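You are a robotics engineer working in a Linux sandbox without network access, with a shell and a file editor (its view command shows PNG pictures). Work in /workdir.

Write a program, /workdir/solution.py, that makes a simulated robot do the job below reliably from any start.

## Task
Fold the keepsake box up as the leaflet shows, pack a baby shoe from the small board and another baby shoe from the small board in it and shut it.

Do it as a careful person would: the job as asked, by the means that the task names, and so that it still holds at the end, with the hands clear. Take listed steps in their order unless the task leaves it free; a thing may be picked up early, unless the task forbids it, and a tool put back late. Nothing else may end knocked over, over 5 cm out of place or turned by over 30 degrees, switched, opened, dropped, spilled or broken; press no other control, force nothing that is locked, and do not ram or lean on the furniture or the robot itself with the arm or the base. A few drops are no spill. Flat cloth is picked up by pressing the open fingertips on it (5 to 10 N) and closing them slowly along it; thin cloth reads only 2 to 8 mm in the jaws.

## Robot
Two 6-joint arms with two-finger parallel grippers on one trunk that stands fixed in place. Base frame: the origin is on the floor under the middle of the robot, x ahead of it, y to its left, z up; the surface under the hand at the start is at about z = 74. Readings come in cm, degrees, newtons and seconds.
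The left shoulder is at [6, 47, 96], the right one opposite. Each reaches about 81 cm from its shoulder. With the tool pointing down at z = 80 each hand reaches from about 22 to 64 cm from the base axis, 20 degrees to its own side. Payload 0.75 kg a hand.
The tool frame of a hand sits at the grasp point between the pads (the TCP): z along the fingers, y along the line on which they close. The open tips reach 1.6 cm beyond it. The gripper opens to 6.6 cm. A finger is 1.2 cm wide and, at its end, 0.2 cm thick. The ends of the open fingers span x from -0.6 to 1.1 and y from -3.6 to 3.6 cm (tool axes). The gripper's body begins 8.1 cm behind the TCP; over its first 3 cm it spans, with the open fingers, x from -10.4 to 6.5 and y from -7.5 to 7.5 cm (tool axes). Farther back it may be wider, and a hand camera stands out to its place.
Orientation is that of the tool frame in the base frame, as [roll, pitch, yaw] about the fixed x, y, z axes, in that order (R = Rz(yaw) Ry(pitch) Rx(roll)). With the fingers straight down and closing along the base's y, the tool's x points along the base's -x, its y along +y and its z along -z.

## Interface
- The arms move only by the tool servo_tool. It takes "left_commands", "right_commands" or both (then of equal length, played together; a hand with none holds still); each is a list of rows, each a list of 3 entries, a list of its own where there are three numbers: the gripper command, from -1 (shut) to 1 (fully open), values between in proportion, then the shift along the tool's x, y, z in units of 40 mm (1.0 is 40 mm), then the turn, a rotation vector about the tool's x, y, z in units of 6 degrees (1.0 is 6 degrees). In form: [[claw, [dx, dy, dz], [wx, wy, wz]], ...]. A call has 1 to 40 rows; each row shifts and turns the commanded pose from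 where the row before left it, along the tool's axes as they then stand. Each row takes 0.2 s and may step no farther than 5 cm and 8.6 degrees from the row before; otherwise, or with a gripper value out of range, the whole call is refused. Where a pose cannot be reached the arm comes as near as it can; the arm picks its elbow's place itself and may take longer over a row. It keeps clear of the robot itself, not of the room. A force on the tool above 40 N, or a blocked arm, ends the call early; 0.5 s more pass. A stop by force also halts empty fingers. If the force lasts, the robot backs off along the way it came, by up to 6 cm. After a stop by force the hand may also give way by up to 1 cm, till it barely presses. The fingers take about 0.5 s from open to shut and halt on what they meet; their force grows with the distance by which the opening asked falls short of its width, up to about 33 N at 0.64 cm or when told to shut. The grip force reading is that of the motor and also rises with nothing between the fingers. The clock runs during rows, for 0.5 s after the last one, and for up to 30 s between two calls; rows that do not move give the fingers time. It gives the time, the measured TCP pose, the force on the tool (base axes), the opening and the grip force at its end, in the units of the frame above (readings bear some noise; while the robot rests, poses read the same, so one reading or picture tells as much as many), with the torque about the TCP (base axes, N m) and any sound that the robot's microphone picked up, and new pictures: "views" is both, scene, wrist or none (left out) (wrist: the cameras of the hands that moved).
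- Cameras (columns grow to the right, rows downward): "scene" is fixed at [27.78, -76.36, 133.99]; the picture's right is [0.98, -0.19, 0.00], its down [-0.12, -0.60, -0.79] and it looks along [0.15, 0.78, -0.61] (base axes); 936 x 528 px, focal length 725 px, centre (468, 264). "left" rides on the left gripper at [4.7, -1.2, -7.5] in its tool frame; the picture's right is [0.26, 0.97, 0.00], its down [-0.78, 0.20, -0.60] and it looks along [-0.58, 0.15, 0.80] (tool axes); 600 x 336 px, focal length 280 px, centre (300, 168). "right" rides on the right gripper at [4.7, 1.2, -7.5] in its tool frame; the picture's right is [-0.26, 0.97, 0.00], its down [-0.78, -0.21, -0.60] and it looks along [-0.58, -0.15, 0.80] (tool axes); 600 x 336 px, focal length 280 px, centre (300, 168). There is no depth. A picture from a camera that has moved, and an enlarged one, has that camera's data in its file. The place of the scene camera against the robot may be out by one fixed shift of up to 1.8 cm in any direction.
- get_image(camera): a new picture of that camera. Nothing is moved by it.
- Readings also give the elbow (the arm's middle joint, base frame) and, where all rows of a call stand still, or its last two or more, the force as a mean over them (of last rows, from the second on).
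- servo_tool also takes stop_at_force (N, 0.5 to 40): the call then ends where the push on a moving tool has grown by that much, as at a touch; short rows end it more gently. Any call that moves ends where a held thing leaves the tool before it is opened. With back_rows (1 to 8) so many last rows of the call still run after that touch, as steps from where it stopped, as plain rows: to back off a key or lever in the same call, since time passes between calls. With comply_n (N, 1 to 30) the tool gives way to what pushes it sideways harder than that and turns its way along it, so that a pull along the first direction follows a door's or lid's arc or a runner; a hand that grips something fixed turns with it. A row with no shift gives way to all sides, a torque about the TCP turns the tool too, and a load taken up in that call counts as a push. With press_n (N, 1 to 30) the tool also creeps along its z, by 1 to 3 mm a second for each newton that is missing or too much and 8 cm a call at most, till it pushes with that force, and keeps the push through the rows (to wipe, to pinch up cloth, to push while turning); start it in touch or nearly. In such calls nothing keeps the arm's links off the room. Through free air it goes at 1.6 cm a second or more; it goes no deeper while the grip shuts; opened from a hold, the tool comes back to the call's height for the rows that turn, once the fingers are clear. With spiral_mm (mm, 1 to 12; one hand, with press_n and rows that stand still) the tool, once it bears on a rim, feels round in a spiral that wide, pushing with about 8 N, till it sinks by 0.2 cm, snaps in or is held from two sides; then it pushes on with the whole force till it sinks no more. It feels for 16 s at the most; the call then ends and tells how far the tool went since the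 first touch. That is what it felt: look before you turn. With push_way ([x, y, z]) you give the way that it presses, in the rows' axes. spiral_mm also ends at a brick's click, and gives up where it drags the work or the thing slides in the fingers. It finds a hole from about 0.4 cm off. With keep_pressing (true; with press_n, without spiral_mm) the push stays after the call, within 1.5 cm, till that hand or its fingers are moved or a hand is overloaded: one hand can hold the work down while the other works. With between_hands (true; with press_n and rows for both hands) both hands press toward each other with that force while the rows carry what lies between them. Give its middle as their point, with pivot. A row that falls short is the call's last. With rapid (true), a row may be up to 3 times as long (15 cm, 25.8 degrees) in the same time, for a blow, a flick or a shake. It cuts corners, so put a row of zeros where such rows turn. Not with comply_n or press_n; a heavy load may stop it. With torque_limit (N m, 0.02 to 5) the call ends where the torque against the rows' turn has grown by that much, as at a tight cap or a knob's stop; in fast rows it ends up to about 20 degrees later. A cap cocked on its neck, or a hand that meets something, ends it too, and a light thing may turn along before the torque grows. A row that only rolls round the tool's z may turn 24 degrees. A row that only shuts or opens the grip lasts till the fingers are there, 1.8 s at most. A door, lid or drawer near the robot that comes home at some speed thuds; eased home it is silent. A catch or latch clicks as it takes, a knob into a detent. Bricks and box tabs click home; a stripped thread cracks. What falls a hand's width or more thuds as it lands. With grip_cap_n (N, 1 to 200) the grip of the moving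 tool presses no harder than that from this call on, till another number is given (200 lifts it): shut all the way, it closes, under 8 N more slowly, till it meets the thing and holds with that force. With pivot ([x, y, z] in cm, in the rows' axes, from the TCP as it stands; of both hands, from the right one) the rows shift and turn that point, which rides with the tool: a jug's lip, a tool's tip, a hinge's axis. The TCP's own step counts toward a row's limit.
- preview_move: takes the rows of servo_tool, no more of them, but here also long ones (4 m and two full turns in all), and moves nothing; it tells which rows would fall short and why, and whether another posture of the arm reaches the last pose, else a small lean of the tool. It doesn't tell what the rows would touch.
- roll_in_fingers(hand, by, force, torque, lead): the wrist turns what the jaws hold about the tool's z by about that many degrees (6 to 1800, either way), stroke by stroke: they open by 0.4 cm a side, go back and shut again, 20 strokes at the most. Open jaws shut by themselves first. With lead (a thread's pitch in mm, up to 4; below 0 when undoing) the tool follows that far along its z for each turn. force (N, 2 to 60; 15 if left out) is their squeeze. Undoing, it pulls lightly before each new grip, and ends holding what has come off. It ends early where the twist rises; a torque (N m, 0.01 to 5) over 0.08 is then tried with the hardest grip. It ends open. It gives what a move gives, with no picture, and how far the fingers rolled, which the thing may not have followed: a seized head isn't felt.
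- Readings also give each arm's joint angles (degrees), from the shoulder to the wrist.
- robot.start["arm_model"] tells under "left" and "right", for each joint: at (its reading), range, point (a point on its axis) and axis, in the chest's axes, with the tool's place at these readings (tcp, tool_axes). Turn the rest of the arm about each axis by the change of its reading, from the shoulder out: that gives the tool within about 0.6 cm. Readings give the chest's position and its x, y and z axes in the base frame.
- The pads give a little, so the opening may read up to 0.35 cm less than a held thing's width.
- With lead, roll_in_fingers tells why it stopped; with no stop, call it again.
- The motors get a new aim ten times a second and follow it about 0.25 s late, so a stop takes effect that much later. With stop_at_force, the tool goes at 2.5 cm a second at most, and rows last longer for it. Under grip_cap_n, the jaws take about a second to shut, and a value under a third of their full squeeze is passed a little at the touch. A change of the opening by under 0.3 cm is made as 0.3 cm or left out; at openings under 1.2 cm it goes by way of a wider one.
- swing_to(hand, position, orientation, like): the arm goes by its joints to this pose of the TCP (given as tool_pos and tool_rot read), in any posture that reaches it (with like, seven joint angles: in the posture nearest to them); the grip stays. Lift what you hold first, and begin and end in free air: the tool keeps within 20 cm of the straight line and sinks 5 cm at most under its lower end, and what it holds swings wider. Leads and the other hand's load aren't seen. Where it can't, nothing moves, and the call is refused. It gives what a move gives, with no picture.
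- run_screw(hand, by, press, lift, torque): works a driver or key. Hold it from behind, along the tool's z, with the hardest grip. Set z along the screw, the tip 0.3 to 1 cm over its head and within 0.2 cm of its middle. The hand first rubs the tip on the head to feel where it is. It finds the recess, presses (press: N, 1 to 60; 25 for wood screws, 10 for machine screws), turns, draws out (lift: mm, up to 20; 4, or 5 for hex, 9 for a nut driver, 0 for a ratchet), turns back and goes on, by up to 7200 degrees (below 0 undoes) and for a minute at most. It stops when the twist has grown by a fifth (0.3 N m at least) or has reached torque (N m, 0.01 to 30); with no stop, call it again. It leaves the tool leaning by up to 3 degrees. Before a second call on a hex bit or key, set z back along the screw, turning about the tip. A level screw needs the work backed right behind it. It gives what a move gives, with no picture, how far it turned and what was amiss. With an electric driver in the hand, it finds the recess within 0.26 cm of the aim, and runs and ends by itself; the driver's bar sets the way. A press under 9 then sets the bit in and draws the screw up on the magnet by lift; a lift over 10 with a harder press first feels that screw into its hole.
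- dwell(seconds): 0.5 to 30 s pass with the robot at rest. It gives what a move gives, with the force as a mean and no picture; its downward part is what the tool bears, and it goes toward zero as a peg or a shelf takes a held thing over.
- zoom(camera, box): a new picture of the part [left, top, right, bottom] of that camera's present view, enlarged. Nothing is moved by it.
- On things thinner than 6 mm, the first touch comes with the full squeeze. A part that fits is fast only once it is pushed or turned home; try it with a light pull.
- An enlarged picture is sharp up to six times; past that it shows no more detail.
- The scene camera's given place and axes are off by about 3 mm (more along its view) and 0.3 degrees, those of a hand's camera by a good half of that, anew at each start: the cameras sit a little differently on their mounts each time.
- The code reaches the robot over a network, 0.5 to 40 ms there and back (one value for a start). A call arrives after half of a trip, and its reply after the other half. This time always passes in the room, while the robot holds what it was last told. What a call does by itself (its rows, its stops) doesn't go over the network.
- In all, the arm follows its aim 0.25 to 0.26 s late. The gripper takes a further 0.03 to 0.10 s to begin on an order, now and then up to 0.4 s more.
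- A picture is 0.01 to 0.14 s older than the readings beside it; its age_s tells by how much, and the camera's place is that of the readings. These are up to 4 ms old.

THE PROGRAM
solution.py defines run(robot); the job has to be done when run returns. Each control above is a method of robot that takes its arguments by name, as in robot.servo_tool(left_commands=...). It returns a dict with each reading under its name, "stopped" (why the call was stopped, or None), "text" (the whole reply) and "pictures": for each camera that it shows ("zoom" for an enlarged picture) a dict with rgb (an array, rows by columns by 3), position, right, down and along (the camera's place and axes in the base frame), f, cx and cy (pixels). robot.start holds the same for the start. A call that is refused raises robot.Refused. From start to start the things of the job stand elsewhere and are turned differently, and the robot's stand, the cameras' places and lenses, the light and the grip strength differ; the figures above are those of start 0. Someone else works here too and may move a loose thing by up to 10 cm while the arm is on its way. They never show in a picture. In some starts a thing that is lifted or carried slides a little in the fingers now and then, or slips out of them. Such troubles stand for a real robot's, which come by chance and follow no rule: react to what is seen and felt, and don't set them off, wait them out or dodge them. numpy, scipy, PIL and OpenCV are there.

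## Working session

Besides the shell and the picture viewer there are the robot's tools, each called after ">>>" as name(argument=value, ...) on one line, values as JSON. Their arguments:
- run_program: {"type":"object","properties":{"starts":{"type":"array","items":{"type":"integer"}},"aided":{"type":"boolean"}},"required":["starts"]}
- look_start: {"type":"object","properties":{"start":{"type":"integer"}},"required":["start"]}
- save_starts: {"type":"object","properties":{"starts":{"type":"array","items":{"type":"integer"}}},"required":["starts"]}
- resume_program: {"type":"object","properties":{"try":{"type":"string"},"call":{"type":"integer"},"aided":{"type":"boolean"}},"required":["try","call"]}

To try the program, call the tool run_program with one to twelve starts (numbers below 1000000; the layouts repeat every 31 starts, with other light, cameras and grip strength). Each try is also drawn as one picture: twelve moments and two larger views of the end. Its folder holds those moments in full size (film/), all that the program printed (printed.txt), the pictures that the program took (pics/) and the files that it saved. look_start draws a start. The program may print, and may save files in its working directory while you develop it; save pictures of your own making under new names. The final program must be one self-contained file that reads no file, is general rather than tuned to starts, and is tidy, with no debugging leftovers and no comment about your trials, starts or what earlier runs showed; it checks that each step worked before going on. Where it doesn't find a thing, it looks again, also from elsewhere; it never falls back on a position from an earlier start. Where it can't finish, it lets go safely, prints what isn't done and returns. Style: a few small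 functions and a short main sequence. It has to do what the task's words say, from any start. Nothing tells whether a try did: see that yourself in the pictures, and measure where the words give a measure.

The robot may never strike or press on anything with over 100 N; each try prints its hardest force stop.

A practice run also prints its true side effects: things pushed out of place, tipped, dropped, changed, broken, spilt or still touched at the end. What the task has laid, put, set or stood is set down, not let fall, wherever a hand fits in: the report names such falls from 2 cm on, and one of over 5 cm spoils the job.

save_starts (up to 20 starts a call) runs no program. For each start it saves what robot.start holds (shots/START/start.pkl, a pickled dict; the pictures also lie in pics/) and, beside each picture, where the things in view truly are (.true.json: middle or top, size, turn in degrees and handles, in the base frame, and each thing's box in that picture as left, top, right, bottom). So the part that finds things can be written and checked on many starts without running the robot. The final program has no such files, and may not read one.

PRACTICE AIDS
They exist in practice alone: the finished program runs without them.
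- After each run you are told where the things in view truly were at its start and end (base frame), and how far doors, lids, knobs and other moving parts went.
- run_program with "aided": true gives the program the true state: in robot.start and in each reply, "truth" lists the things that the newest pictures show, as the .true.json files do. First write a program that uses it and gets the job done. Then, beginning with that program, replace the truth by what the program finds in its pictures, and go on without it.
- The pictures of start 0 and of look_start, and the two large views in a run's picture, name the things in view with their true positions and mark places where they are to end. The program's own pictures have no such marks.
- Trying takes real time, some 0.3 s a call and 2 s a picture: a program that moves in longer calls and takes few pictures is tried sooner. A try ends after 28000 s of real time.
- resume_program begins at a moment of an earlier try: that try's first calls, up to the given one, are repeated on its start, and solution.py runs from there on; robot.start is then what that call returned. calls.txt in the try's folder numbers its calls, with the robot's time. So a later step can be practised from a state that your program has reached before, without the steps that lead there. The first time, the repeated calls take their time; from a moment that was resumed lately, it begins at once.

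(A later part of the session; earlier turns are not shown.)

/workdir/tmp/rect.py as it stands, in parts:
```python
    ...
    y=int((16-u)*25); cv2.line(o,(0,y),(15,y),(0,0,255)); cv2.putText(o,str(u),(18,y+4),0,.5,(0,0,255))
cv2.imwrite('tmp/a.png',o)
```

```bash
cd /workdir; cut -c1-170 runs/004_start0/printed.txt | head -84 | cut -c1-400; ls runs/004_start0/pics
```

```text
s 0.0 [34.31, -7.81, 98.24] [-178.9, -0.8, -179.7] [0.4, -0.1, 0.0] 6.61 [54.1, 26.9, 0.0, 66.7, 0.0, 87.8, 53.8] None
z 0.7 [34.31, -7.81, 98.24] [-178.9, -0.8, -179.7] [0.2, -0.2, -0.4] 6.61 [54.1, 26.9, 0.0, 66.7, 0.0, 87.8, 53.8] None
z 1.5 [34.31, -7.81, 98.24] [-178.9, -0.8, -179.7] [-1.2, -0.4, -0.3] 6.61 [54.1, 26.9, 0.0, 66.7, 0.0, 87.8, 53.8] None
z 2.2 [34.31, -7.81, 98.24] [-178.9, -0.8, -179.7] [0.0, -1.3, -0.5] 6.61 [54.1, 26.9, 0.0, 66.7, 0.0, 87.8, 53.8] None
t: 2.2
left_tool_pos: [46.0, 38.06, 103.51]
left_tool_rot: [179.8, -1.0, 179.8]
left_ft_force: [2.0, -0.1, 0.2]
left_mean force: [1.44, -0.19, 0.59]
left_wrist_torque: [0.01, 0.05, -0.01]
left_grip_width: 6.61
left_grasp_force: 0.1
left_joint angles: [12.6, 10.6, 0.0, 81.2, 0.0, 89.3, 12.4]
left_elbow: [17.08, 44.51, 124.39]
right_tool_pos: [34.31, -7.81, 98.24]
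right_tool_rot: [-178.9, -0.8, -179.7]
right_ft_force: [0.0, -1.3, -0.5]
right_mean force: [0.08, -0.12, -0.26]
right_wrist_torque: [0.02, 0.01, -0.05]
right_grip_width: 6.61
right_grasp_force: 0.0
right_joint angles: [54.1, 26.9, 0.0, 66.7, 0.0, 87.8, 53.8]
right_elbow: [17.11, -31.71, 120.09]
right joints allow a turn about the tool's z of: [120.0, -220.0]
chest position: [-0.0, -0.0, 95.98]
chest axes: [[1.0, 0.0, 0.0], [0.0, 1.0, 0.0], [0.0, 0.0, 1.0]]
dict_keys(['stopped', 'text', 't', 'left_tool_pos', 'left_tool_rot', 'left_ft_force', 'left_mean force', 'left_wrist_torque', 'left_grip_width', 'left_grasp_force', 'left
down4 3.1 [34.32, -7.82, 94.91] [-179.6, -0.3, -179.7] [-0.8, 1.1, 0.1] 6.61 [54.1, 27.1, 0.0, 72.7, 0.0, 80.7, 53.8] None
down4 4.1 [34.31, -7.85, 90.92] [-179.6, -0.3, -179.7] [0.0, 0.6, 0.9] 6.61 [54.1, 28.9, 0.0, 77.5, 0.0, 74.0, 53.8] None
down4 5.0 [34.25, -7.91, 87.01] [-179.6, -0.3, -179.7] [-0.2, 0.1, 1.1] 6.61 [54.1, 31.4, 0.0, 81.2, 0.0, 67.9, 53.8] None
up4 5.9 [34.06, -8.19, 89.27] [-178.0, -1.5, -179.7] [0.6, -0.1, -1.2] 6.61 [54.1, 30.4, 0.0, 78.3, 0.1, 73.7, 53.7] None
up4 6.8 [34.13, -8.07, 93.33] [-178.0, -1.5, -179.7] [-0.2, 1.4, -1.8] 6.61 [54.1, 28.5, 0.0, 73.5, 0.1, 80.5, 53.7] None
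up4 7.8 [34.22, -7.94, 97.28] [-178.1, -1.4, -179.7] [0.9, 0.2, -2.0] 6.61 [54.1, 27.5, 0.0, 67.5, 0.1, 87.4, 53.7] None
x+.2 8.5 [34.31, -7.84, 97.65] [-178.3, -1.3, -179.7] [0.2, -1.6, -2.2] 6.61 [54.1, 27.5, 0.0, 66.8, 0.1, 87.8, 53.7] None
x+.2 9.2 [34.44, -7.83, 97.8] [-178.5, -1.1, -179.7] [-0.4, -0.3, -0.6] 6.61 [54.0, 27.5, 0.0, 66.5, 0.1, 87.9, 53.7] None
x+.2 10.0 [34.68, -7.83, 98.04] [-178.8, -1.0, -179.7] [-1.6, -2.2, -1.1] 6.61 [53.8, 27.5, 0.0, 66.0, 0.1, 88.1, 53.4] None
x+.2 10.7 [34.76, -7.8, 98.24] [-178.9, -0.8, -179.7] [-1.2, -2.2, -1.2] 6.61 [53.7, 27.5, 0.0, 65.6, 0.1, 88.2, 53.3] None
x+.2 11.4 [35.02, -7.81, 98.48] [-179.2, -0.7, -179.7] [-1.7, -3.4, -0.4] 6.61 [53.5, 27.6, 0.0, 65.1, 0.1, 88.4, 53.1] None
x+.2 12.2 [35.29, -7.81, 98.44] [-179.2, -0.7, -179.7] [-2.0, -2.8, -1.2] 6.61 [53.2, 28.0, 0.0, 64.3, 0.1, 88.7, 52.8] None
x+.2 12.9 [35.48, -7.83, 98.48] [-179.2, -0.7, -179.7] [-3.1, -3.2, -0.8] 6.61 [53.0, 28.2, 0.0, 64.1, 0.1, 88.8, 52.6] None
x+.2 13.6 [35.7, -7.8, 98.45] [-179.2, -0.7, -179.7] [-3.7, -2.6, -0.9] 6.61 [52.8, 28.6, 0.0, 63.5, 0.1, 89.1, 52.5] None
x-.2 14.3 [35.74, -7.75, 98.45] [-179.3, -0.6, -179.7] [0.9, 0.8, 2.2] 6.61 [52.8, 28.6, 0.0, 63.4, 0.1, 88.9, 52.5] None
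x-.2 15.1 [35.68, -7.82, 98.24] [-179.1, -0.7, -179.7] [2.0, 2.3, 1.1] 6.61 [52.8, 28.6, 0.0, 63.9, 0.1, 88.7, 52.5] None
x-.2 15.8 [35.56, -7.96, 97.86] [-178.7, -1.0, -179.7] [2.7, 3.0, 1.1] 6.61 [52.8, 28.6, 0.0, 64.6, 0.1, 88.4, 52.5] None
x-.2 16.5 [35.47, -7.95, 97.74] [-178.6, -1.1, -179.6] [2.8, 3.2, 0.7] 6.61 [52.9, 28.6, 0.0, 64.8, 0.1, 88.4, 52.5] None
x-.2 17.3 [35.24, -7.9, 97.62] [-178.5, -1.2, -179.6] [2.2, 2.7, 0.7] 6.61 [53.2, 28.5, 0.0, 65.2, 0.1, 88.2, 52.7] None
x-.2 18.0 [35.04, -7.91, 97.6] [-178.5, -1.2, -179.6] [3.6, 2.6, 1.2] 6.61 [53.4, 28.2, 0.0, 65.8, 0.1, 88.0, 52.9] None
x-.2 18.7 [34.85, -7.87, 97.6] [-178.5, -1.2, -179.6] [3.2, 3.4, 0.2] 6.61 [53.6, 28.0, 0.0, 66.0, 0.1, 87.9, 53.1] None
x-.2 19.5 [34.63, -7.89, 97.6] [-178.5, -1.2, -179.6] [2.6, 3.6, 0.7] 6.61 [53.8, 27.7, 0.0, 66.6, 0.1, 87.6, 53.3] None
z+.2 20.2 [34.51, -7.92, 97.65] [-178.4, -1.3, -179.7] [1.5, 1.9, -1.1] 6.61 [53.8, 27.6, 0.0, 66.6, 0.1, 87.9, 53.4] None
z+.2 20.9 [34.47, -7.96, 97.74] [-178.3, -1.3, -179.6] [2.6, 1.6, -1.4] 6.61 [53.9, 27.5, 0.0, 66.6, 0.1, 88.1, 53.4] None
z+.2 21.6 [34.4, -8.05, 97.8] [-178.1, -1.5, -179.7] [-0.1, 1.2, -1.8] 6.61 [53.9, 27.5, 0.0, 66.5, 0.1, 88.5, 53.4] None
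z+.2 22.4 [34.41, -8.04, 98.03] [-178.1, -1.5, -179.6] [0.1, -0.8, -1.5] 6.61 [53.9, 27.5, 0.0, 66.1, 0.1, 88.8, 53.5] None
z+.2 23.1 [34.43, -7.99, 98.28] [-178.2, -1.4, -179.6] [1.4, 0.4, -1.4] 6.61 [53.9, 27.5, 0.0, 65.6, 0.1, 89.2, 53.5] None
z+.2 23.8 [34.44, -7.97, 98.55] [-178.2, -1.4, -179.6] [-0.1, -0.9, -0.9] 6.61 [53.9, 27.4, 0.0, 65.2, 0.1, 89.7, 53.5] None
x+4 25.3 [38.18, -7.78, 99.56] [-179.2, -0.7, -179.9] [-2.4, -3.5, -1.1] 0.0 [50.6, 32.5, 0.0, 54.7, 0.1, 93.9, 50.4] None
x+4 26.2 [42.06, -7.82, 99.34] [-179.2, -0.8, -179.9] [-3.1, -4.2, -1.0] 0.0 [47.4, 40.4, 0.0, 41.4, 0.1, 99.4, 47.2] None
x+4 27.2 [45.17, -7.79, 99.38] [-179.2, -0.8, -179.9] [-1.5, -1.7, -1.2] 0.0 [45.0, 53.4, 0.0, 16.7, 0.1, 111.1, 44.9] None
x-4 28.1 [41.31, -7.59, 98.5] [-178.6, -1.3, -179.3] [4.6, 3.8, -0.2] 0.0 [48.1, 39.9, 0.0, 43.9, 0.1, 98.2, 47.4] None
x-4 29.1 [37.47, -7.65, 98.59] [-178.6, -1.2, -179.4] [3.1, 3.3, 1.3] 0.0 [51.3, 32.2, 0.0, 57.1, 0.1, 92.6, 50.6] None
x-4 30.0 [33.38, -7.67, 98.79] [-178.6, -1.0, -179.4] [2.6, 3.9, 1.3] 0.0 [55.1, 26.2, 0.0, 66.8, 0.1, 88.8, 54.4] None
{'stopped': None, 'text': 'right hand would fall short: row 1 (row 1: the arm is stretched; short by 28.0 cm and 0.0 degrees; no clear posture reaches the last pose from 
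y-24 33.0 [33.43, -31.71, 99.75] [-179.5, -0.9, -179.8] [2.9, 0.9, 0.9] 0.0 [29.1, -6.5, 0.0, 109.5, 0.0, 78.1, 28.8] None
down6 34.1 [33.33, -31.84, 94.27] [-179.9, -0.2, -179.6] [0.2, -0.1, 0.9] 0.0 [29.0, -4.0, 0.0, 117.7, 0.0, 66.5, 28.6] None
down6 35.2 [33.32, -31.82, 88.3] [-179.9, -0.1, -179.7] [-0.8, 0.2, 1.1] 0.0 [29.0, 1.9, 0.0, 123.8, 0.0, 54.5, 28.6] None
down6 36.4 [33.35, -31.86, 82.22] [-180.0, -0.1, -179.7] [1.0, 0.9, 0.3] 0.0 [29.0, 10.3, 0.0, 127.6, 0.1, 42.2, 28.6] None
down.5 37.1 [33.37, -31.85, 81.7] [-180.0, -0.1, -179.7] [0.5, -0.1, 1.2] 0.0 [29.0, 11.1, 0.0, 127.8, 0.1, 41.2, 28.6] None
down.5 37.8 [33.38, -31.81, 81.2] [-180.0, -0.1, -179.7] [0.3, -0.5, 0.5] 0.0 [29.0, 11.9, 0.0, 128.0, 0.1, 40.2, 28.6] None
down.5 38.6 [33.39, -31.83, 80.74] [-180.0, -0.1, -179.8] [0.5, -0.3, 0.6] 0.0 [29.0, 12.7, 0.0, 128.1, 0.1, 39.4, 28.6] None
down.5 39.3 [33.36, -31.84, 80.26] [-180.0, 0.0, -179.8] [0.8, 0.4, 0.9] 0.0 [29.0, 13.4, 0.0, 128.4, 0.1, 38.3, 28.6] None
down.5 40.0 [33.35, -31.83, 79.65] [-179.9, -0.2, -179.8] [0.1, 0.1, 1.5] 0.0 [29.0, 14.5, 0.0, 128.4, 0.1, 37.4, 28.6] None
down.5 40.8 [33.46, -31.78, 79.21] [-180.0, 0.0, -179.8] [1.3, 0.5, 1.9] 0.0 [29.0, 15.3, 0.0, 128.4, 0.1, 36.3, 28.6] None
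down.5 41.5 [33.46, -31.76, 78.69] [-180.0, -0.1, -179.8] [0.8, 0.8, 1.6] 0.0 [29.0, 16.2, 0.0, 128.5, 0.1, 35.5, 28.6] None
down.5 42.2 [33.49, -31.74, 78.19] [-180.0, 0.0, -179.8] [0.6, 0.2, 1.3] 0.0 [29.0, 17.1, 0.0, 128.5, 0.1, 34.4, 28.6] None
down.5 42.9 [33.41, -31.78, 77.66] [-180.0, -0.1, -179.8] [1.2, 0.0, 1.0] 0.0 [29.0, 17.9, 0.0, 128.7, 0.1, 33.5, 28.6] None
down.5 43.7 [33.41, -31.81, 77.11] [-180.0, -0.2, -179.8] [0.9, -0.5, 1.6] 0.0 [29.0, 19.0, 0.0, 128.7, 0.1, 32.5, 28.6] None
down.5 44.4 [33.43, -31.78, 76.6] [-180.0, -0.2, -179.8] [0.4, -0.2, 1.4] 0.0 [29.0, 19.9, 0.0, 128.7, 0.1, 31.6, 28.6] None
down.5 45.1 [33.44, -31.78, 76.15] [-180.0, -0.1, -179.8] [0.1, -1.3, 0.8] 0.0 [29.0, 20.7, 0.0, 128.8, 0.1, 30.6, 28.6] None
down.5 45.9 [33.41, -31.79, 75.67] [-180.0, -0.2, -179.8] [-0.4, 0.6, 0.6] 0.0 [29.0, 21.6, 0.0, 128.8, 0.2, 29.9, 28.6] None
down.5 46.6 [33.41, -31.8, 75.57] [-180.0, -0.1, -179.8] [-4.6, -3.2, 18.7] 0.0 [29.0, 21.7, 0.0, 128.8, 0.1, 29.7, 28.6] None
z 47.3 [33.41, -31.8, 75.57] [-180.0, -0.1, -179.8] [-4.1, -2.8, 19.4] 0.0 [29.0, 21.7, 0.0, 128.8, 0.1, 29.6, 28.6] None
t: 47.3
left_tool_pos: [45.93, 38.09, 103.44]
left_tool_rot: [179.8, -1.0, 179.9]
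000_left.json
000_left.png
000_right.json
000_right.png
000_scene.json
000_scene.png
044_right.json
044_right.png
044_scene.json
044_scene.png
064_right.json
064_right.png
064_scene.json
064_scene.png
```

View /workdir/runs/004_start0/film.png

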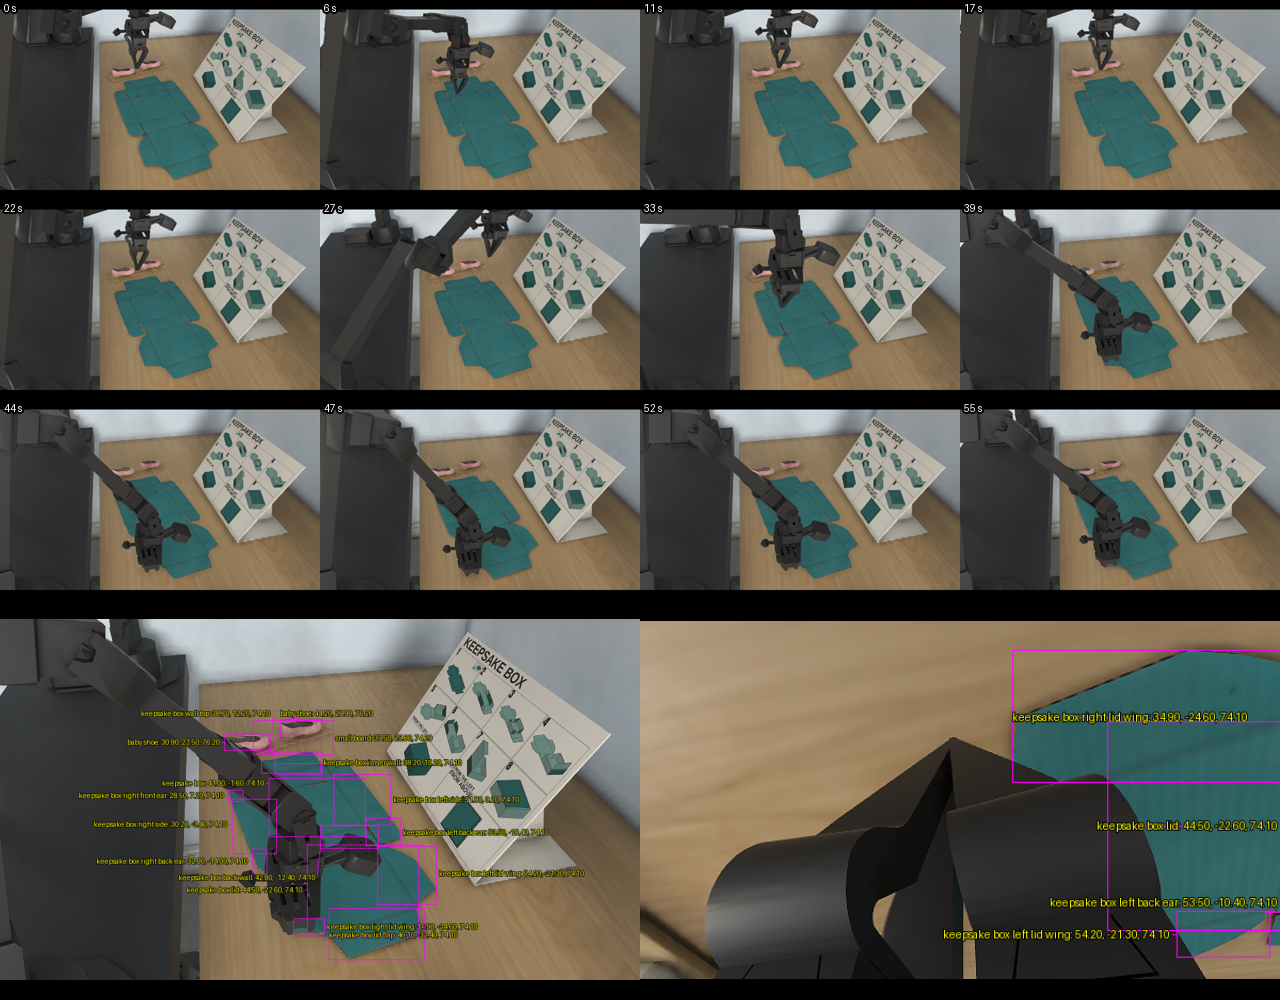

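```bash
cd /workdir; cat > tmp/top.py <<'E'
import json,cv2,numpy as np
def top(fn,S=2.6,z=74.0):
    cam=json.load(open(fn+'.json')); im=cv2.imread(fn+'.png')
    y=np.arange(55,-62,-1/S); x=np.arange(85,5,-1/S)
    Y,X=np.meshgrid(y,x)
    P=np.stack([X,Y,0*X+z],-1)-cam['position']
    d=P@cam['along']
    o=cv2.remap(im,(P@cam['right']/d*cam['f']+cam['cx']-.5).astype('f4'),(P@cam['down']/d*cam['f']+cam['cy']-.5).astype('f4'),cv2.INTER_LINEAR)
    for xx in (20,30,60): cv2.line(o,(0,int((85-xx)*S)),(o.shape[1],int((85-xx)*S)),(0,0,255))
    for sy in (47,-47): cv2.circle(o,(int((55-sy)*S),int((85-6)*S)),int(60*S),(0,255,255))
    return o
ims=[]
for s in range(31):
    o=top(f'shots/{s}/pics/000_scene'); cv2.putText(o,str(s),(3,18),0,.7,(0,255,0),2); ims.append(o)
ims+=[ims[0]*0]*5
cv2.imwrite('tmp/a.png',np.vstack([np.hstack(ims[i*6:i*6+6]) for i in range(6)]))
E
python3 tmp/top.py
```

```text
(no output)
```

View /workdir/tmp/a.png

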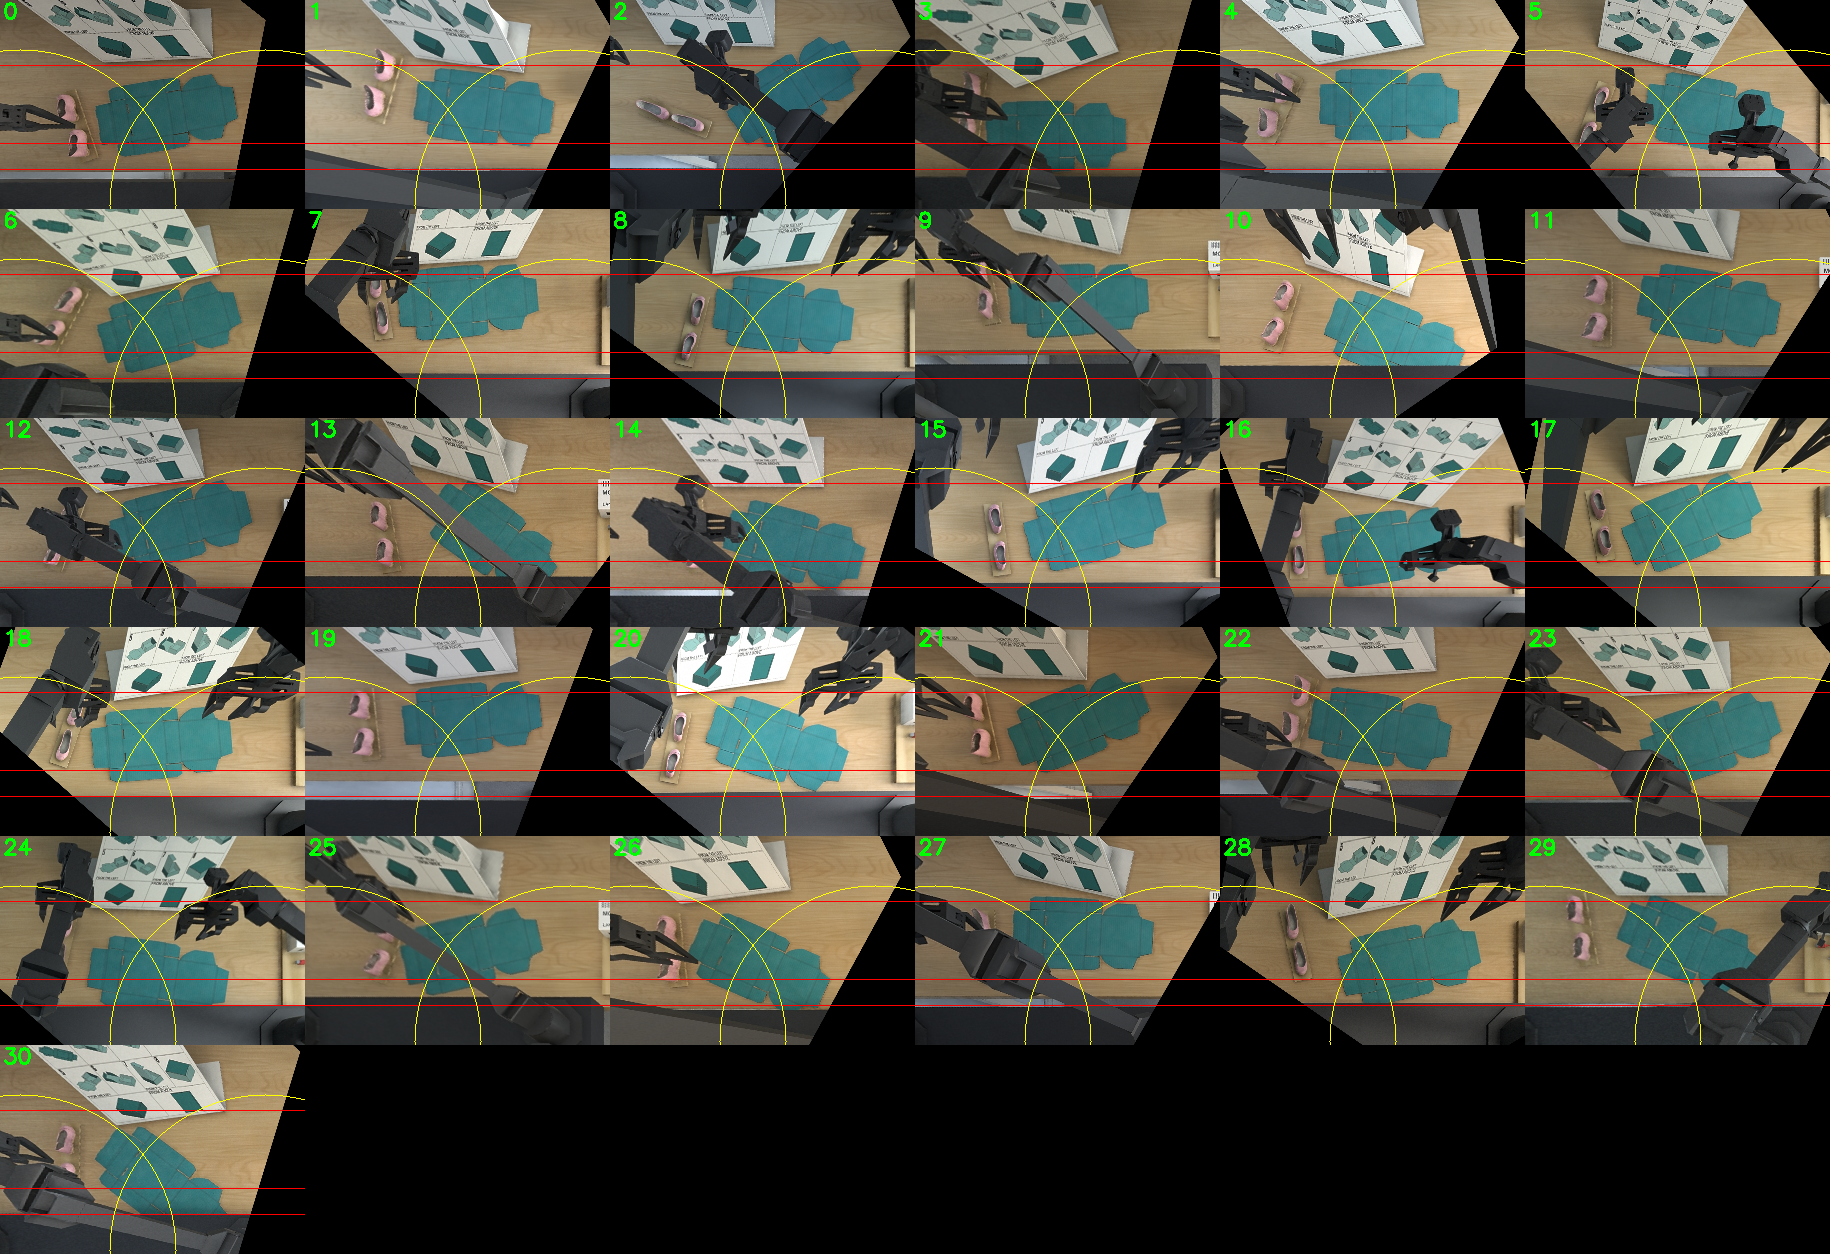

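```bash
cd /workdir; mkdir -p dev; cat > dev/base.py <<'E'
import numpy as np, cv2, pickle
from scipy.spatial.transform import Rotation as Rot
np.set_printoptions(precision=2, suppress=True, linewidth=200)
UP = np.array([0, 0, 1.])
TIP = 1.6

def unit(v):
    v = np.asarray(v, float); return v / np.linalg.norm(v)
def rotv(v):
    return Rot.from_rotvec(np.asarray(v, float), degrees=True).as_matrix()
def logr(R):
    return Rot.from_matrix(R).as_rotvec(degrees=True)
def pose(p, R):
    T = np.eye(4); T[:3, :3] = R; T[:3, 3] = p; return T
def frame(z, y):
    z = unit(z); y = unit(np.asarray(y, float) - z * np.dot(y, z))
    return np.column_stack([np.cross(y, z), y, z])
def between(A, B, s):
    return pose(A[:3, 3] + s * (B[:3, 3] - A[:3, 3]), A[:3, :3] @ rotv(s * logr(A[:3, :3].T @ B[:3, :3])))

class Kin:
    def __init__(self, start, side):
        m = start['arm_model'][side]; k = [0, 1, 3, 4, 5, 6]
        self.at = np.array(m['at'])[k]; self.lim = np.array(m['range'])[k]
        self.pt = np.array(m['point'])[k] + start['chest position']
        self.ax = np.array([unit(m['axis'][i]) for i in k])
        self.home = pose(np.array(m['tcp']) + start['chest position'], Rot.from_matrix(np.array(m['tool_axes']).T).as_matrix())
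    def chain(self, q):
        T = np.eye(4); pts, axs = [], []
        for a, p, d in zip(self.ax, self.pt, q - self.at):
            pts.append(T[:3, :3] @ p + T[:3, 3]); axs.append(T[:3, :3] @ a)
            R = cv2.Rodrigues(a * np.radians(d))[0]
            T = T @ pose(p - R @ p, R)
        return T @ self.home, np.array(pts), np.array(axs)
    def fk(self, q):
        return self.chain(q)[0]
    def jac(self, q):
        T, pts, axs = self.chain(q)
        return T, np.vstack([np.cross(axs, T[:3, 3] - pts).T, axs.T])
    def ik(self, G, q, n=30):
        q = np.array(q, float)
        for _ in range(n):
            T, J = self.jac(q)
            e = np.r_[G[:3, 3] - T[:3, 3], 20 * cv2.Rodrigues(G[:3, :3] @ T[:3, :3].T)[0].ravel()]
            if np.abs(e).max() < 2e-3: break
            J[3:] *= 20
            d = np.degrees(np.linalg.solve(J.T @ J + .3 * np.eye(6), J.T @ e))
            q = np.clip(q + d * min(1, 25 / np.abs(d).max()), self.lim[:, 0], self.lim[:, 1])
        return q, np.abs(e).max()

class Arm:
    def __init__(self, bot, side):
        self.bot, self.side = bot, side
        self.kin = Kin(bot.robot.start, side)
        self.cmd = self.read(); self.grip = self.get('grip_width') / 3.305 - 1
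        self.grip = float(np.clip(self.grip, -1, 1))
    def get(self, k): return self.bot.last[self.side + '_' + k]
    def read(self):
        return pose(self.get('tool_pos'), Rot.from_euler('xyz', self.get('tool_rot'), degrees=True).as_matrix())
    def q(self): return np.array(self.get('joint angles'))[[0, 1, 3, 4, 5, 6]]
    def tip(self):
        T = self.read(); return T[:3, 3] + TIP * T[:3, 2]
    def row(self, T):
        R = self.cmd[:3, :3]
        r = [self.grip, list(R.T @ (T[:3, 3] - self.cmd[:3, 3]) / 4), list(logr(R.T @ T[:3, :3]) / 6)]
        self.cmd = T; return r

class Bot:
    def __init__(self, robot):
        self.robot = robot; self.last = robot.start; self.n = 0
        self.L, self.R = Arm(self, 'left'), Arm(self, 'right')
    def play(self, paths, **opt):
        n = max(len(p) for p in paths.values())
        for i in range(0, n, 40):
            a = {arm.side + '_commands': [arm.row(p[min(j, len(p) - 1)]) for j in range(i, min(n, i + 40))] for arm, p in paths.items()}
            self.last = self.robot.servo_tool(**a, **opt); self.n += 1
            if self.last['stopped']:
                print('STOP', self.n, self.last['stopped'])
                for arm in paths: arm.cmd = arm.read()
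                break
        return self.last
    def go(self, goals, step=2.5, turn=7, **opt):
        paths = {}
        for arm, way in goals.items():
            A, out = arm.cmd, []
            for B in (way if isinstance(way, list) else [way]):
                n = int(max(np.linalg.norm(B[:3, 3] - A[:3, 3]) / step, np.linalg.norm(logr(A[:3, :3].T @ B[:3, :3])) / turn)) + 1
                out += [between(A, B, (i + 1) / n) for i in range(n)]; A = B
            paths[arm] = out
        return self.play(paths, **opt)
    def pic(self, cam, box=None):
        r = self.robot.zoom(camera=cam, box=[int(b) for b in box]) if box is not None else self.robot.get_image(camera=cam)
        self.n += 1; self.seen = r
        return r['pictures']['zoom' if box is not None else cam]
    def near(self, P, half=8, cam='scene'):
        c = self.robot.start['pictures']['scene'] if 'scene' in self.robot.start.get('pictures', {}) else None
        if c is None:
            if not hasattr(self, 'sc'): self.sc = self.pic('scene')
            c = self.sc
        (x, y), d = project(c, P); w = half * c['f'] / d
        return self.pic('scene', [max(0, x - w), max(0, y - w * .56), min(936, x + w), min(528, y + w * .56)])

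def project(c, P):
    D = np.asarray(P) - c['position']; d = D @ c['along']
    return np.stack([D @ c['right'] / d * c['f'] + c['cx'], D @ c['down'] / d * c['f'] + c['cy']], -1), d
def tip_pose(p, R):
    return pose(np.asarray(p, float) - TIP * R[:, 2], R)
def save(name, c):
    cv2.imwrite(name + '.png', c['rgb'][..., ::-1])
def hinges(r):
    t = r.get('truth') or []
    if isinstance(t, dict): t = t.get('things', t)
    o = {}
    for x in t:
        if 'now' in x: o[x['name'][13:]] = x['now']
        if x['name'] == 'keepsake box': o['box'] = (x['centre'], x['yaw'], x['tilt'])
    return o
E
cat > dev/mk.sh <<'E'
#!/bin/bash
cd /workdir; cat "$@" > solution.py; python3 -c "import solution"
E
chmod +x dev/mk.sh
cat > dev/mont.py <<'E'
import sys,cv2,numpy as np
cols=int(sys.argv[1]); w=int(sys.argv[2]); ims=[]
for f in sys.argv[3:]:
    im=cv2.imread(f); im=cv2.resize(im,(w,int(w*.564)),interpolation=cv2.INTER_AREA)
    im=(255*(im/255.)**.75).astype('u1')
    cv2.putText(im,f.split('/')[-1][:-4],(4,16),0,.55,(0,0,255),2); ims.append(im)
while len(ims)%cols: ims.append(ims[0]*0)
cv2.imwrite('/workdir/tmp/a.png',np.vstack([np.hstack(ims[i:i+cols]) for i in range(0,len(ims),cols)]))
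E
cat > dev/e1.py <<'E'
def run(robot):
    b=Bot(robot); R=b.R
    print(type(robot.start['truth']), str(robot.start['truth'])[:300])
    print(R.kin.fk(R.q())-R.read())
    c=robot.start['pictures']['scene']
    P=np.array([40,-20,88.])
    v=unit(P+[0,0,6]-c['position'])
    z=unit(-UP+v*v[2]); z=unit(z*.6-UP*.4)
    log=[]
    for k,(ang,g) in enumerate([(0,-1),(0,1),(90,1),(90,-1),(180,-1)]):
        R.grip=g
        Rm=frame(z,v)@rotv([0,0,-ang])
        if ang==180: Rm=frame(z,v)@rotv([0,0,-179])
        b.go({R:pose(P,Rm)})
        p=b.near(P-6*z,24); 
        T=R.read()
        im=p['rgb'].copy()
        ax=0 if ang!=90 else 1
        for a in range(-12,13,2):
            for zz in range(-20,4,2):
                Q=T[:3,3]+a*T[:3,ax]+zz*T[:3,2]
                cv2.circle(im,tuple(project(p,Q)[0].astype(int)),2 if a or zz else 5,(255,0,0) if a and zz else (0,255,0),-1)
        cv2.imwrite(f'g{k}.png',im[...,::-1])
        save(f'w{k}',b.pic('right'))
        print(R.q(),R.kin.ik(R.cmd,R.q()))
E
dev/mk.sh dev/base.py dev/e1.py
```

```text
(no output)
```

>>> run_program(starts=[0], aided=true)

```text
start 0: the program ran to its end; ended at 11 s after 15 calls; force stops 0; side effects: none; picture: runs/005_start0/film.png
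truly, at the start (base frame, cm): keepsake box middle [41.0, -1.6, 74.1], turned -171.0 degrees; baby shoe middle [44.2, 27.9, 76.2], turned -68.0 degrees; keepsake box inside top [41.0, -1.8, 74.3], turned -171.0 degrees; baby shoe middle [30.9, 23.5, 76.2], turned -73.0 degrees; keepsake box right side middle [30.2, -3.4, 74.1], turned to -0.0 degrees (shut 90.0, open 0.0); keepsake box right back ear middle [32.0, -14.0, 74.1], turned to 0.0 degrees (shut 90.0, open 0.0); keepsake box back wall middle [42.8, -12.4, 74.1], turned to -0.0 degrees (shut 90.0, open 0.0); keepsake box right front ear middle [28.5, 7.2, 74.1], turned to -0.0 degrees (shut 90.0, open 0.0); keepsake box right lid wing middle [34.9, -24.6, 74.1], turned to 0.0 degrees (shut 90.0, open 0.0); keepsake box lid middle [44.5, -22.6, 74.1], turned to 0.0 degrees (shut 90.0, open 0.0); keepsake box front wall middle [39.2, 9.2, 74.1], turned to -0.0 degrees (shut 90.0, open 0.0); keepsake box left side middle [51.8, 0.2, 74.1], turned to -0.0 degrees (shut 90.0, open 0.0); keepsake box left back ear middle [53.5, -10.4, 74.1], turned to 0.0 degrees (shut 90.0, open 0.0); keepsake box wall top middle [38.7, 12.2, 74.1], turned to -0.0 degrees (shut 90.0, open 0.0); small board middle [37.5, 25.8, 74.2], turned -71.0 degrees; keepsake box inner wall middle [38.2, 15.2, 74.1], turned to -0.0 degrees (shut 90.0, open 0.0)
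truly, at the end (base frame, cm): keepsake box middle [41.0, -1.6, 74.1], turned -171.0 degrees; baby shoe middle [44.2, 27.9, 76.2], turned -68.0 degrees; keepsake box inside top [41.0, -1.8, 74.3], turned -171.0 degrees; baby shoe middle [30.9, 23.5, 76.2], turned -73.0 degrees; keepsake box lid middle [44.5, -22.6, 74.1], turned to 0.0 degrees (shut 90.0, open 0.0); keepsake box right lid wing middle [34.9, -24.6, 74.1], turned to 0.0 degrees (shut 90.0, open 0.0); keepsake box back wall middle [42.8, -12.4, 74.1], turned to -0.0 degrees (shut 90.0, open 0.0); keepsake box right back ear middle [32.0, -14.0, 74.1], turned to 0.0 degrees (shut 90.0, open 0.0); keepsake box lid flap middle [46.1, -32.4, 74.1], turned to 0.0 degrees (shut 90.0, open 0.0); keepsake box left lid wing middle [54.2, -21.3, 74.1], turned to 0.0 degrees (shut 90.0, open 0.0); keepsake box left back ear middle [53.5, -10.4, 74.1], turned to 0.0 degrees (shut 90.0, open 0.0); keepsake box right side middle [30.2, -3.4, 74.1], turned to -0.0 degrees (shut 90.0, open 0.0); keepsake box left side middle [51.8, 0.2, 74.1], turned to -0.0 degrees (shut 90.0, open 0.0); keepsake box front wall middle [39.2, 9.2, 74.1], turned to -0.0 degrees (shut 90.0, open 0.0); keepsake box right front ear middle [28.5, 7.2, 74.1], turned to -0.0 degrees (shut 90.0, open 0.0); small board middle [37.5, 25.8, 74.2], turned -71.0 degrees
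truly, parts that move: keepsake box right side turns from 90 (shut) to 0 (open) degrees: -0 at the start, -0 to -0 on the way, -0 at the end; keepsake box right back ear turns from 90 (shut) to 0 (open) degrees: 0 at the start, 0 to 0 on the way, 0 at the end; keepsake box back wall turns from 90 (shut) to 0 (open) degrees: -0 at the start, -0 to -0 on the way, -0 at the end; keepsake box right front ear turns from 90 (shut) to 0 (open) degrees: -0 at the start, -0 to -0 on the way, -0 at the end; keepsake box right lid wing turns from 90 (shut) to 0 (open) degrees: 0 at the start, 0 to 0 on the way, 0 at the end; keepsake box lid turns from 90 (shut) to 0 (open) degrees: 0 at the start, 0 to 0 on the way, 0 at the end; keepsake box front wall turns from 90 (shut) to 0 (open) degrees: -0 at the start, -0 to -0 on the way, -0 at the end; keepsake box left side turns from 90 (shut) to 0 (open) degrees: -0 at the start, -0 to -0 on the way, -0 at the end
<class 'list'> [{'name': 'keepsake box', 'centre': [41.0, -1.6, 74.1], 'size': [16.3, 16.3, 0.3], 'yaw': -171.0, 'tilt': 0, 'foot_top_z': [74.0, 74.3]}, {'name': 'baby shoe', 'centre': [44.2, 27.9, 76.2], 'size': [4.4, 10.7, 3.6], 'yaw': -68.0, 'tilt': 0, 'foot_top_z': [74.4, 78.0]}, {'name': 'keepsake box inside'
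[[-0.    0.    0.    0.04]
 [ 0.   -0.   -0.   -0.03]
 [-0.   -0.    0.   -0.05]
 [ 0.    0.    0.    0.  ]]
[ 43.7  32.4  78.8 -11.   85.5  57.9] (array([ 43.73,  33.02,  78.98, -11.54,  85.72,  58.59]), np.float64(3.847967441572564e-06))
[ 43.7  32.4  79.  -11.1  85.3  57.9] (array([ 43.73,  33.02,  78.98, -11.54,  85.72,  58.59]), np.float64(3.019012993377146e-06))
[ 43.7  32.7  79.1 -11.2  85.4 -31. ] (array([ 43.73,  33.01,  78.99, -11.6 ,  85.73, -31.4 ]), np.float64(0.0009344469498273611))
[ 43.7  32.7  79.1 -11.2  85.5 -31.5] (array([ 43.74,  33.01,  78.99, -11.6 ,  85.73, -31.4 ]), np.float64(0.000682444941944027))
[  43.7   32.7   79.   -11.2   85.5 -120. ] (array([  43.73,   33.  ,   79.01,  -11.62,   85.66, -120.4 ]), np.float64(0.0009147666421824852))
```

```bash
cd /workdir; d=$(ls -d runs/* | tail -1); python3 dev/mont.py 2 936 $d/g0.png $d/g1.png $d/g2.png $d/g3.png $d/w0.png $d/w1.png
```

```text
(no output)
```

View /workdir/tmp/a.png

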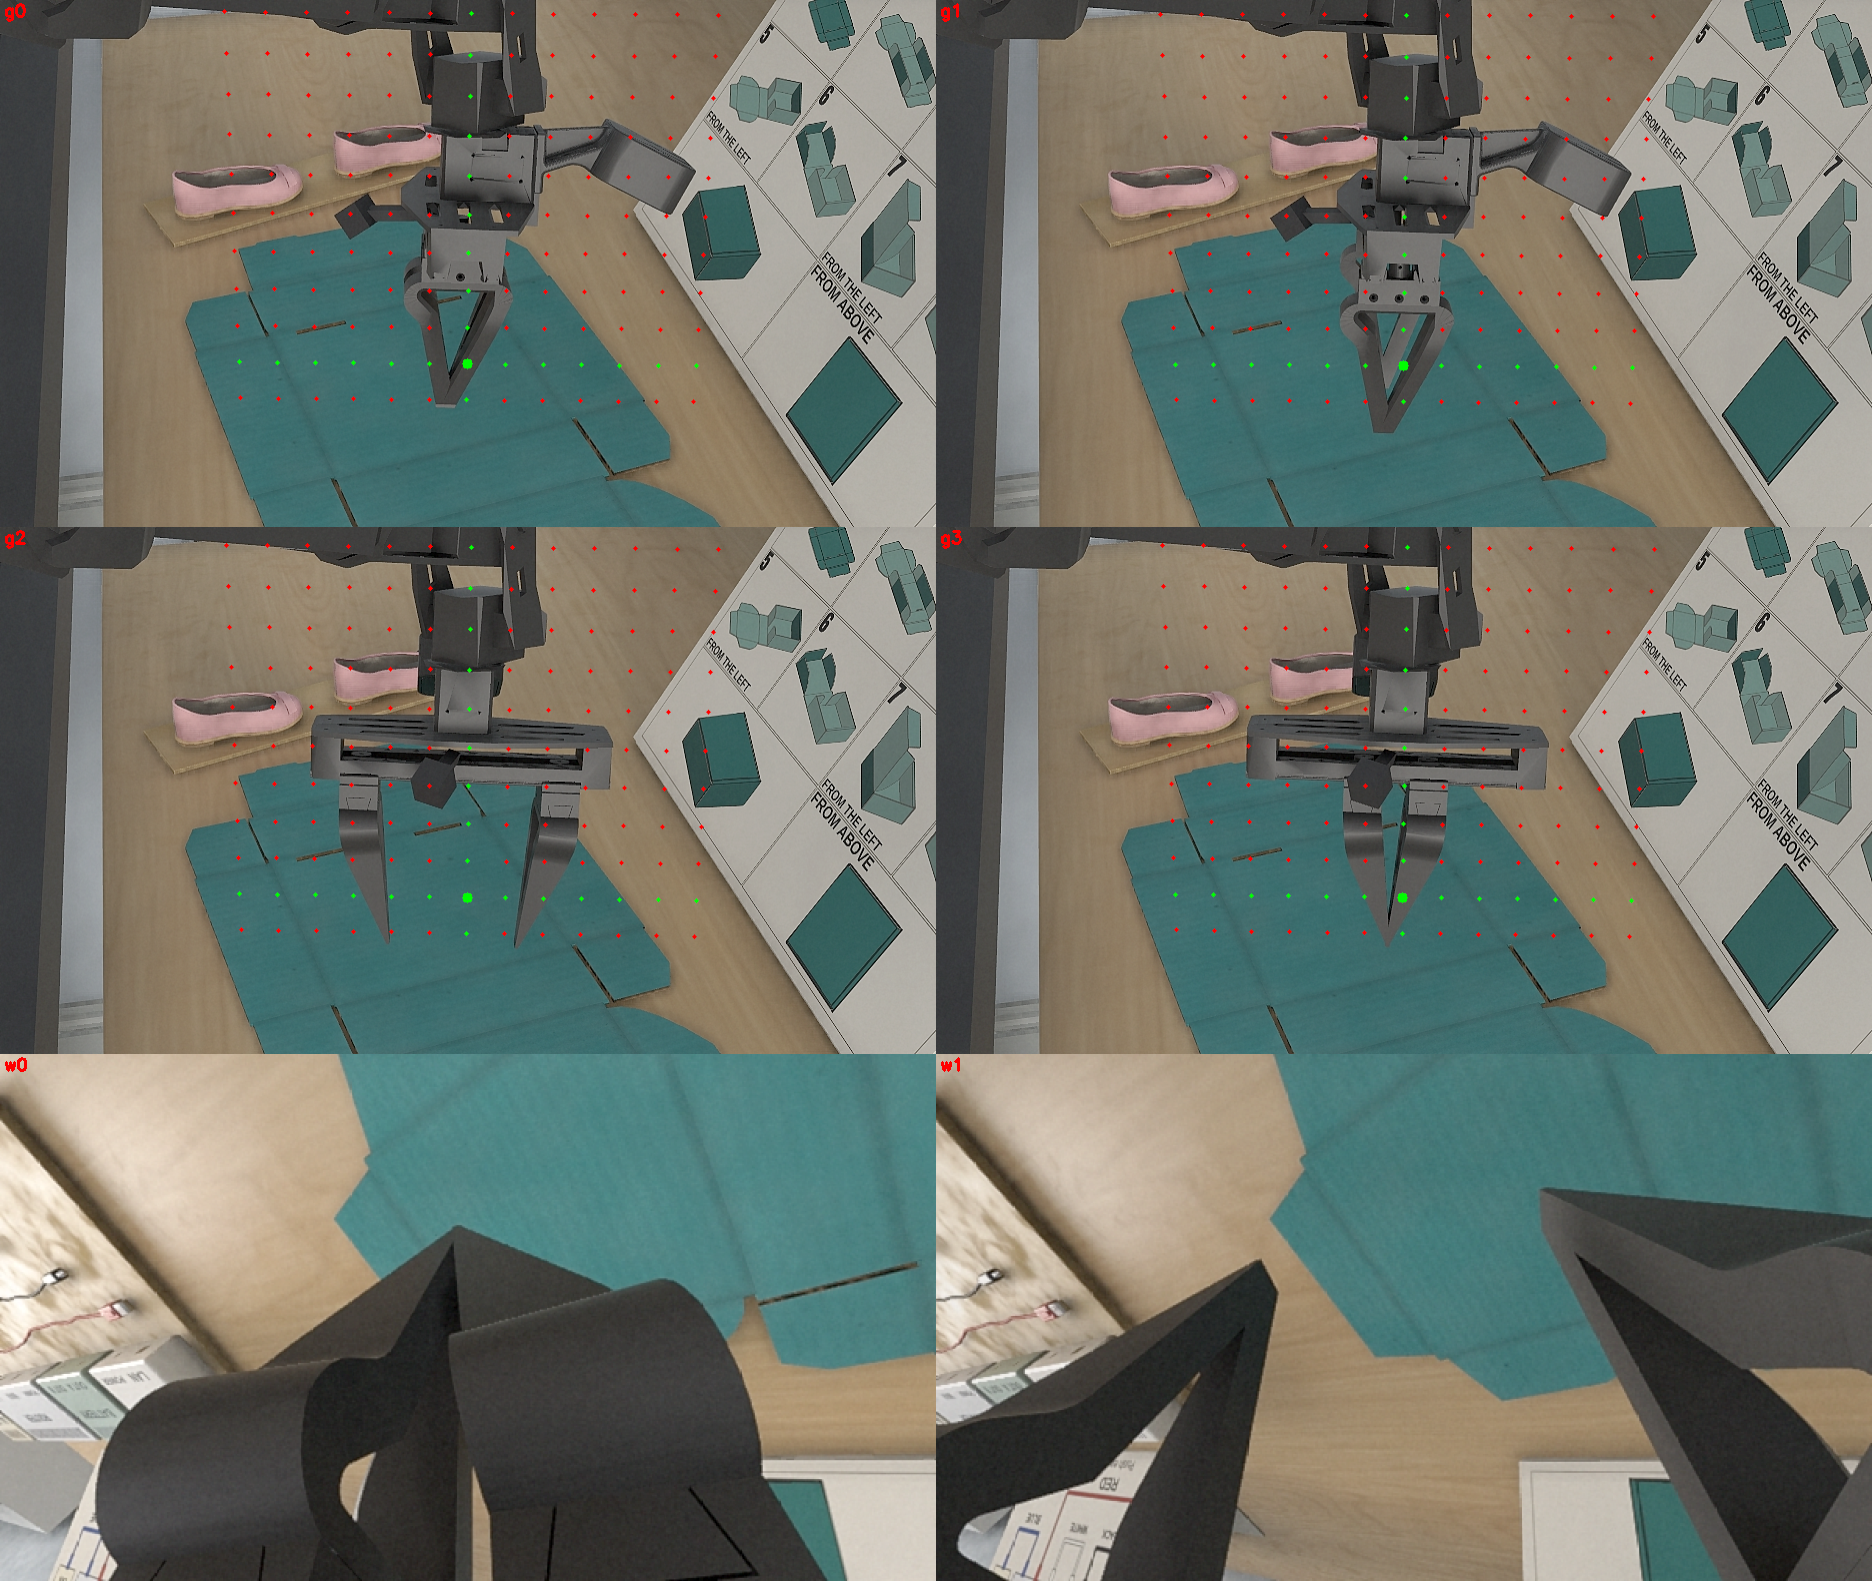

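```bash
cd /workdir; cat > dev/e2.py <<'E'
def run(robot):
    b=Bot(robot); rng=np.random.default_rng(int(robot.start['right_tool_pos'][0]*100))
    box=[t for t in robot.start['truth'] if t['name']=='keepsake box'][0]
    log=[]; pics=[]
    park={b.L:pose([25,40,100],frame(-UP,[0,1,0])),b.R:pose([25,-40,100],frame(-UP,[0,1,0]))}
    b.go(park)
    for arm,s in ((b.R,-1),(b.L,1)):
        k=0
        while k<16:
            P=np.array([rng.uniform(25,box['centre'][0]+8),s*rng.uniform(-8,28),rng.uniform(84,96)])
            z=unit([rng.uniform(-.4,.8),rng.uniform(-.8,.8),-1])
            Rm=frame(z,[0,1,0])@rotv([0,0,rng.uniform(-150,150)])
            T=pose(P,Rm); q=arm.q(); ok=True
            for t in np.linspace(0,1,12)[1:]:
                q,e=arm.kin.ik(between(arm.cmd,T,t),q)
                if e>.01 or q[2]<25 or abs(q[4])<20 or q[4]>118 or abs(q[5])>165 or abs(q[3])>120: ok=False;break
            if not ok: continue
            cp=P+Rm@[4.7,-s*1.2,-7.5]; al=Rm@unit([-.3,s*.1,.95])
            hit=cp+al*(74-cp[2])/al[2]
            if np.linalg.norm(hit[:2]-box['centre'][:2]-[0,-4])>14: continue
            arm.grip=1
            b.go({arm:T}); k+=1
            for j in range(2):
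                q0=arm.q()
                r=b.play({arm:[arm.cmd]*3})
                log.append(dict(side=arm.side,qc=arm.kin.ik(arm.cmd,arm.q())[0],q=arm.q(),qm=arm.kin.ik(arm.read(),arm.q())[0],F=r[arm.side+'_mean force'],M=arm.get('wrist_torque'),j=j))
                if j==0:
                    c=b.pic(arm.side); pics.append(dict(side=arm.side,c=c,q=arm.q(),T=arm.read(),qc=log[-1]['qc']))
                    b.go({arm:arm.cmd@pose(rng.normal(0,1.2,3),rotv(rng.normal(0,3,3)))})
        b.go({arm:park[arm]})
    pickle.dump(dict(log=log,pics=pics,box=box,start={k:v for k,v in robot.start.items() if k!='pictures'},scene=b.pic('scene')),open('d.pkl','wb'))
E
dev/mk.sh dev/base.py dev/e2.py
```

```text
(no output)
```

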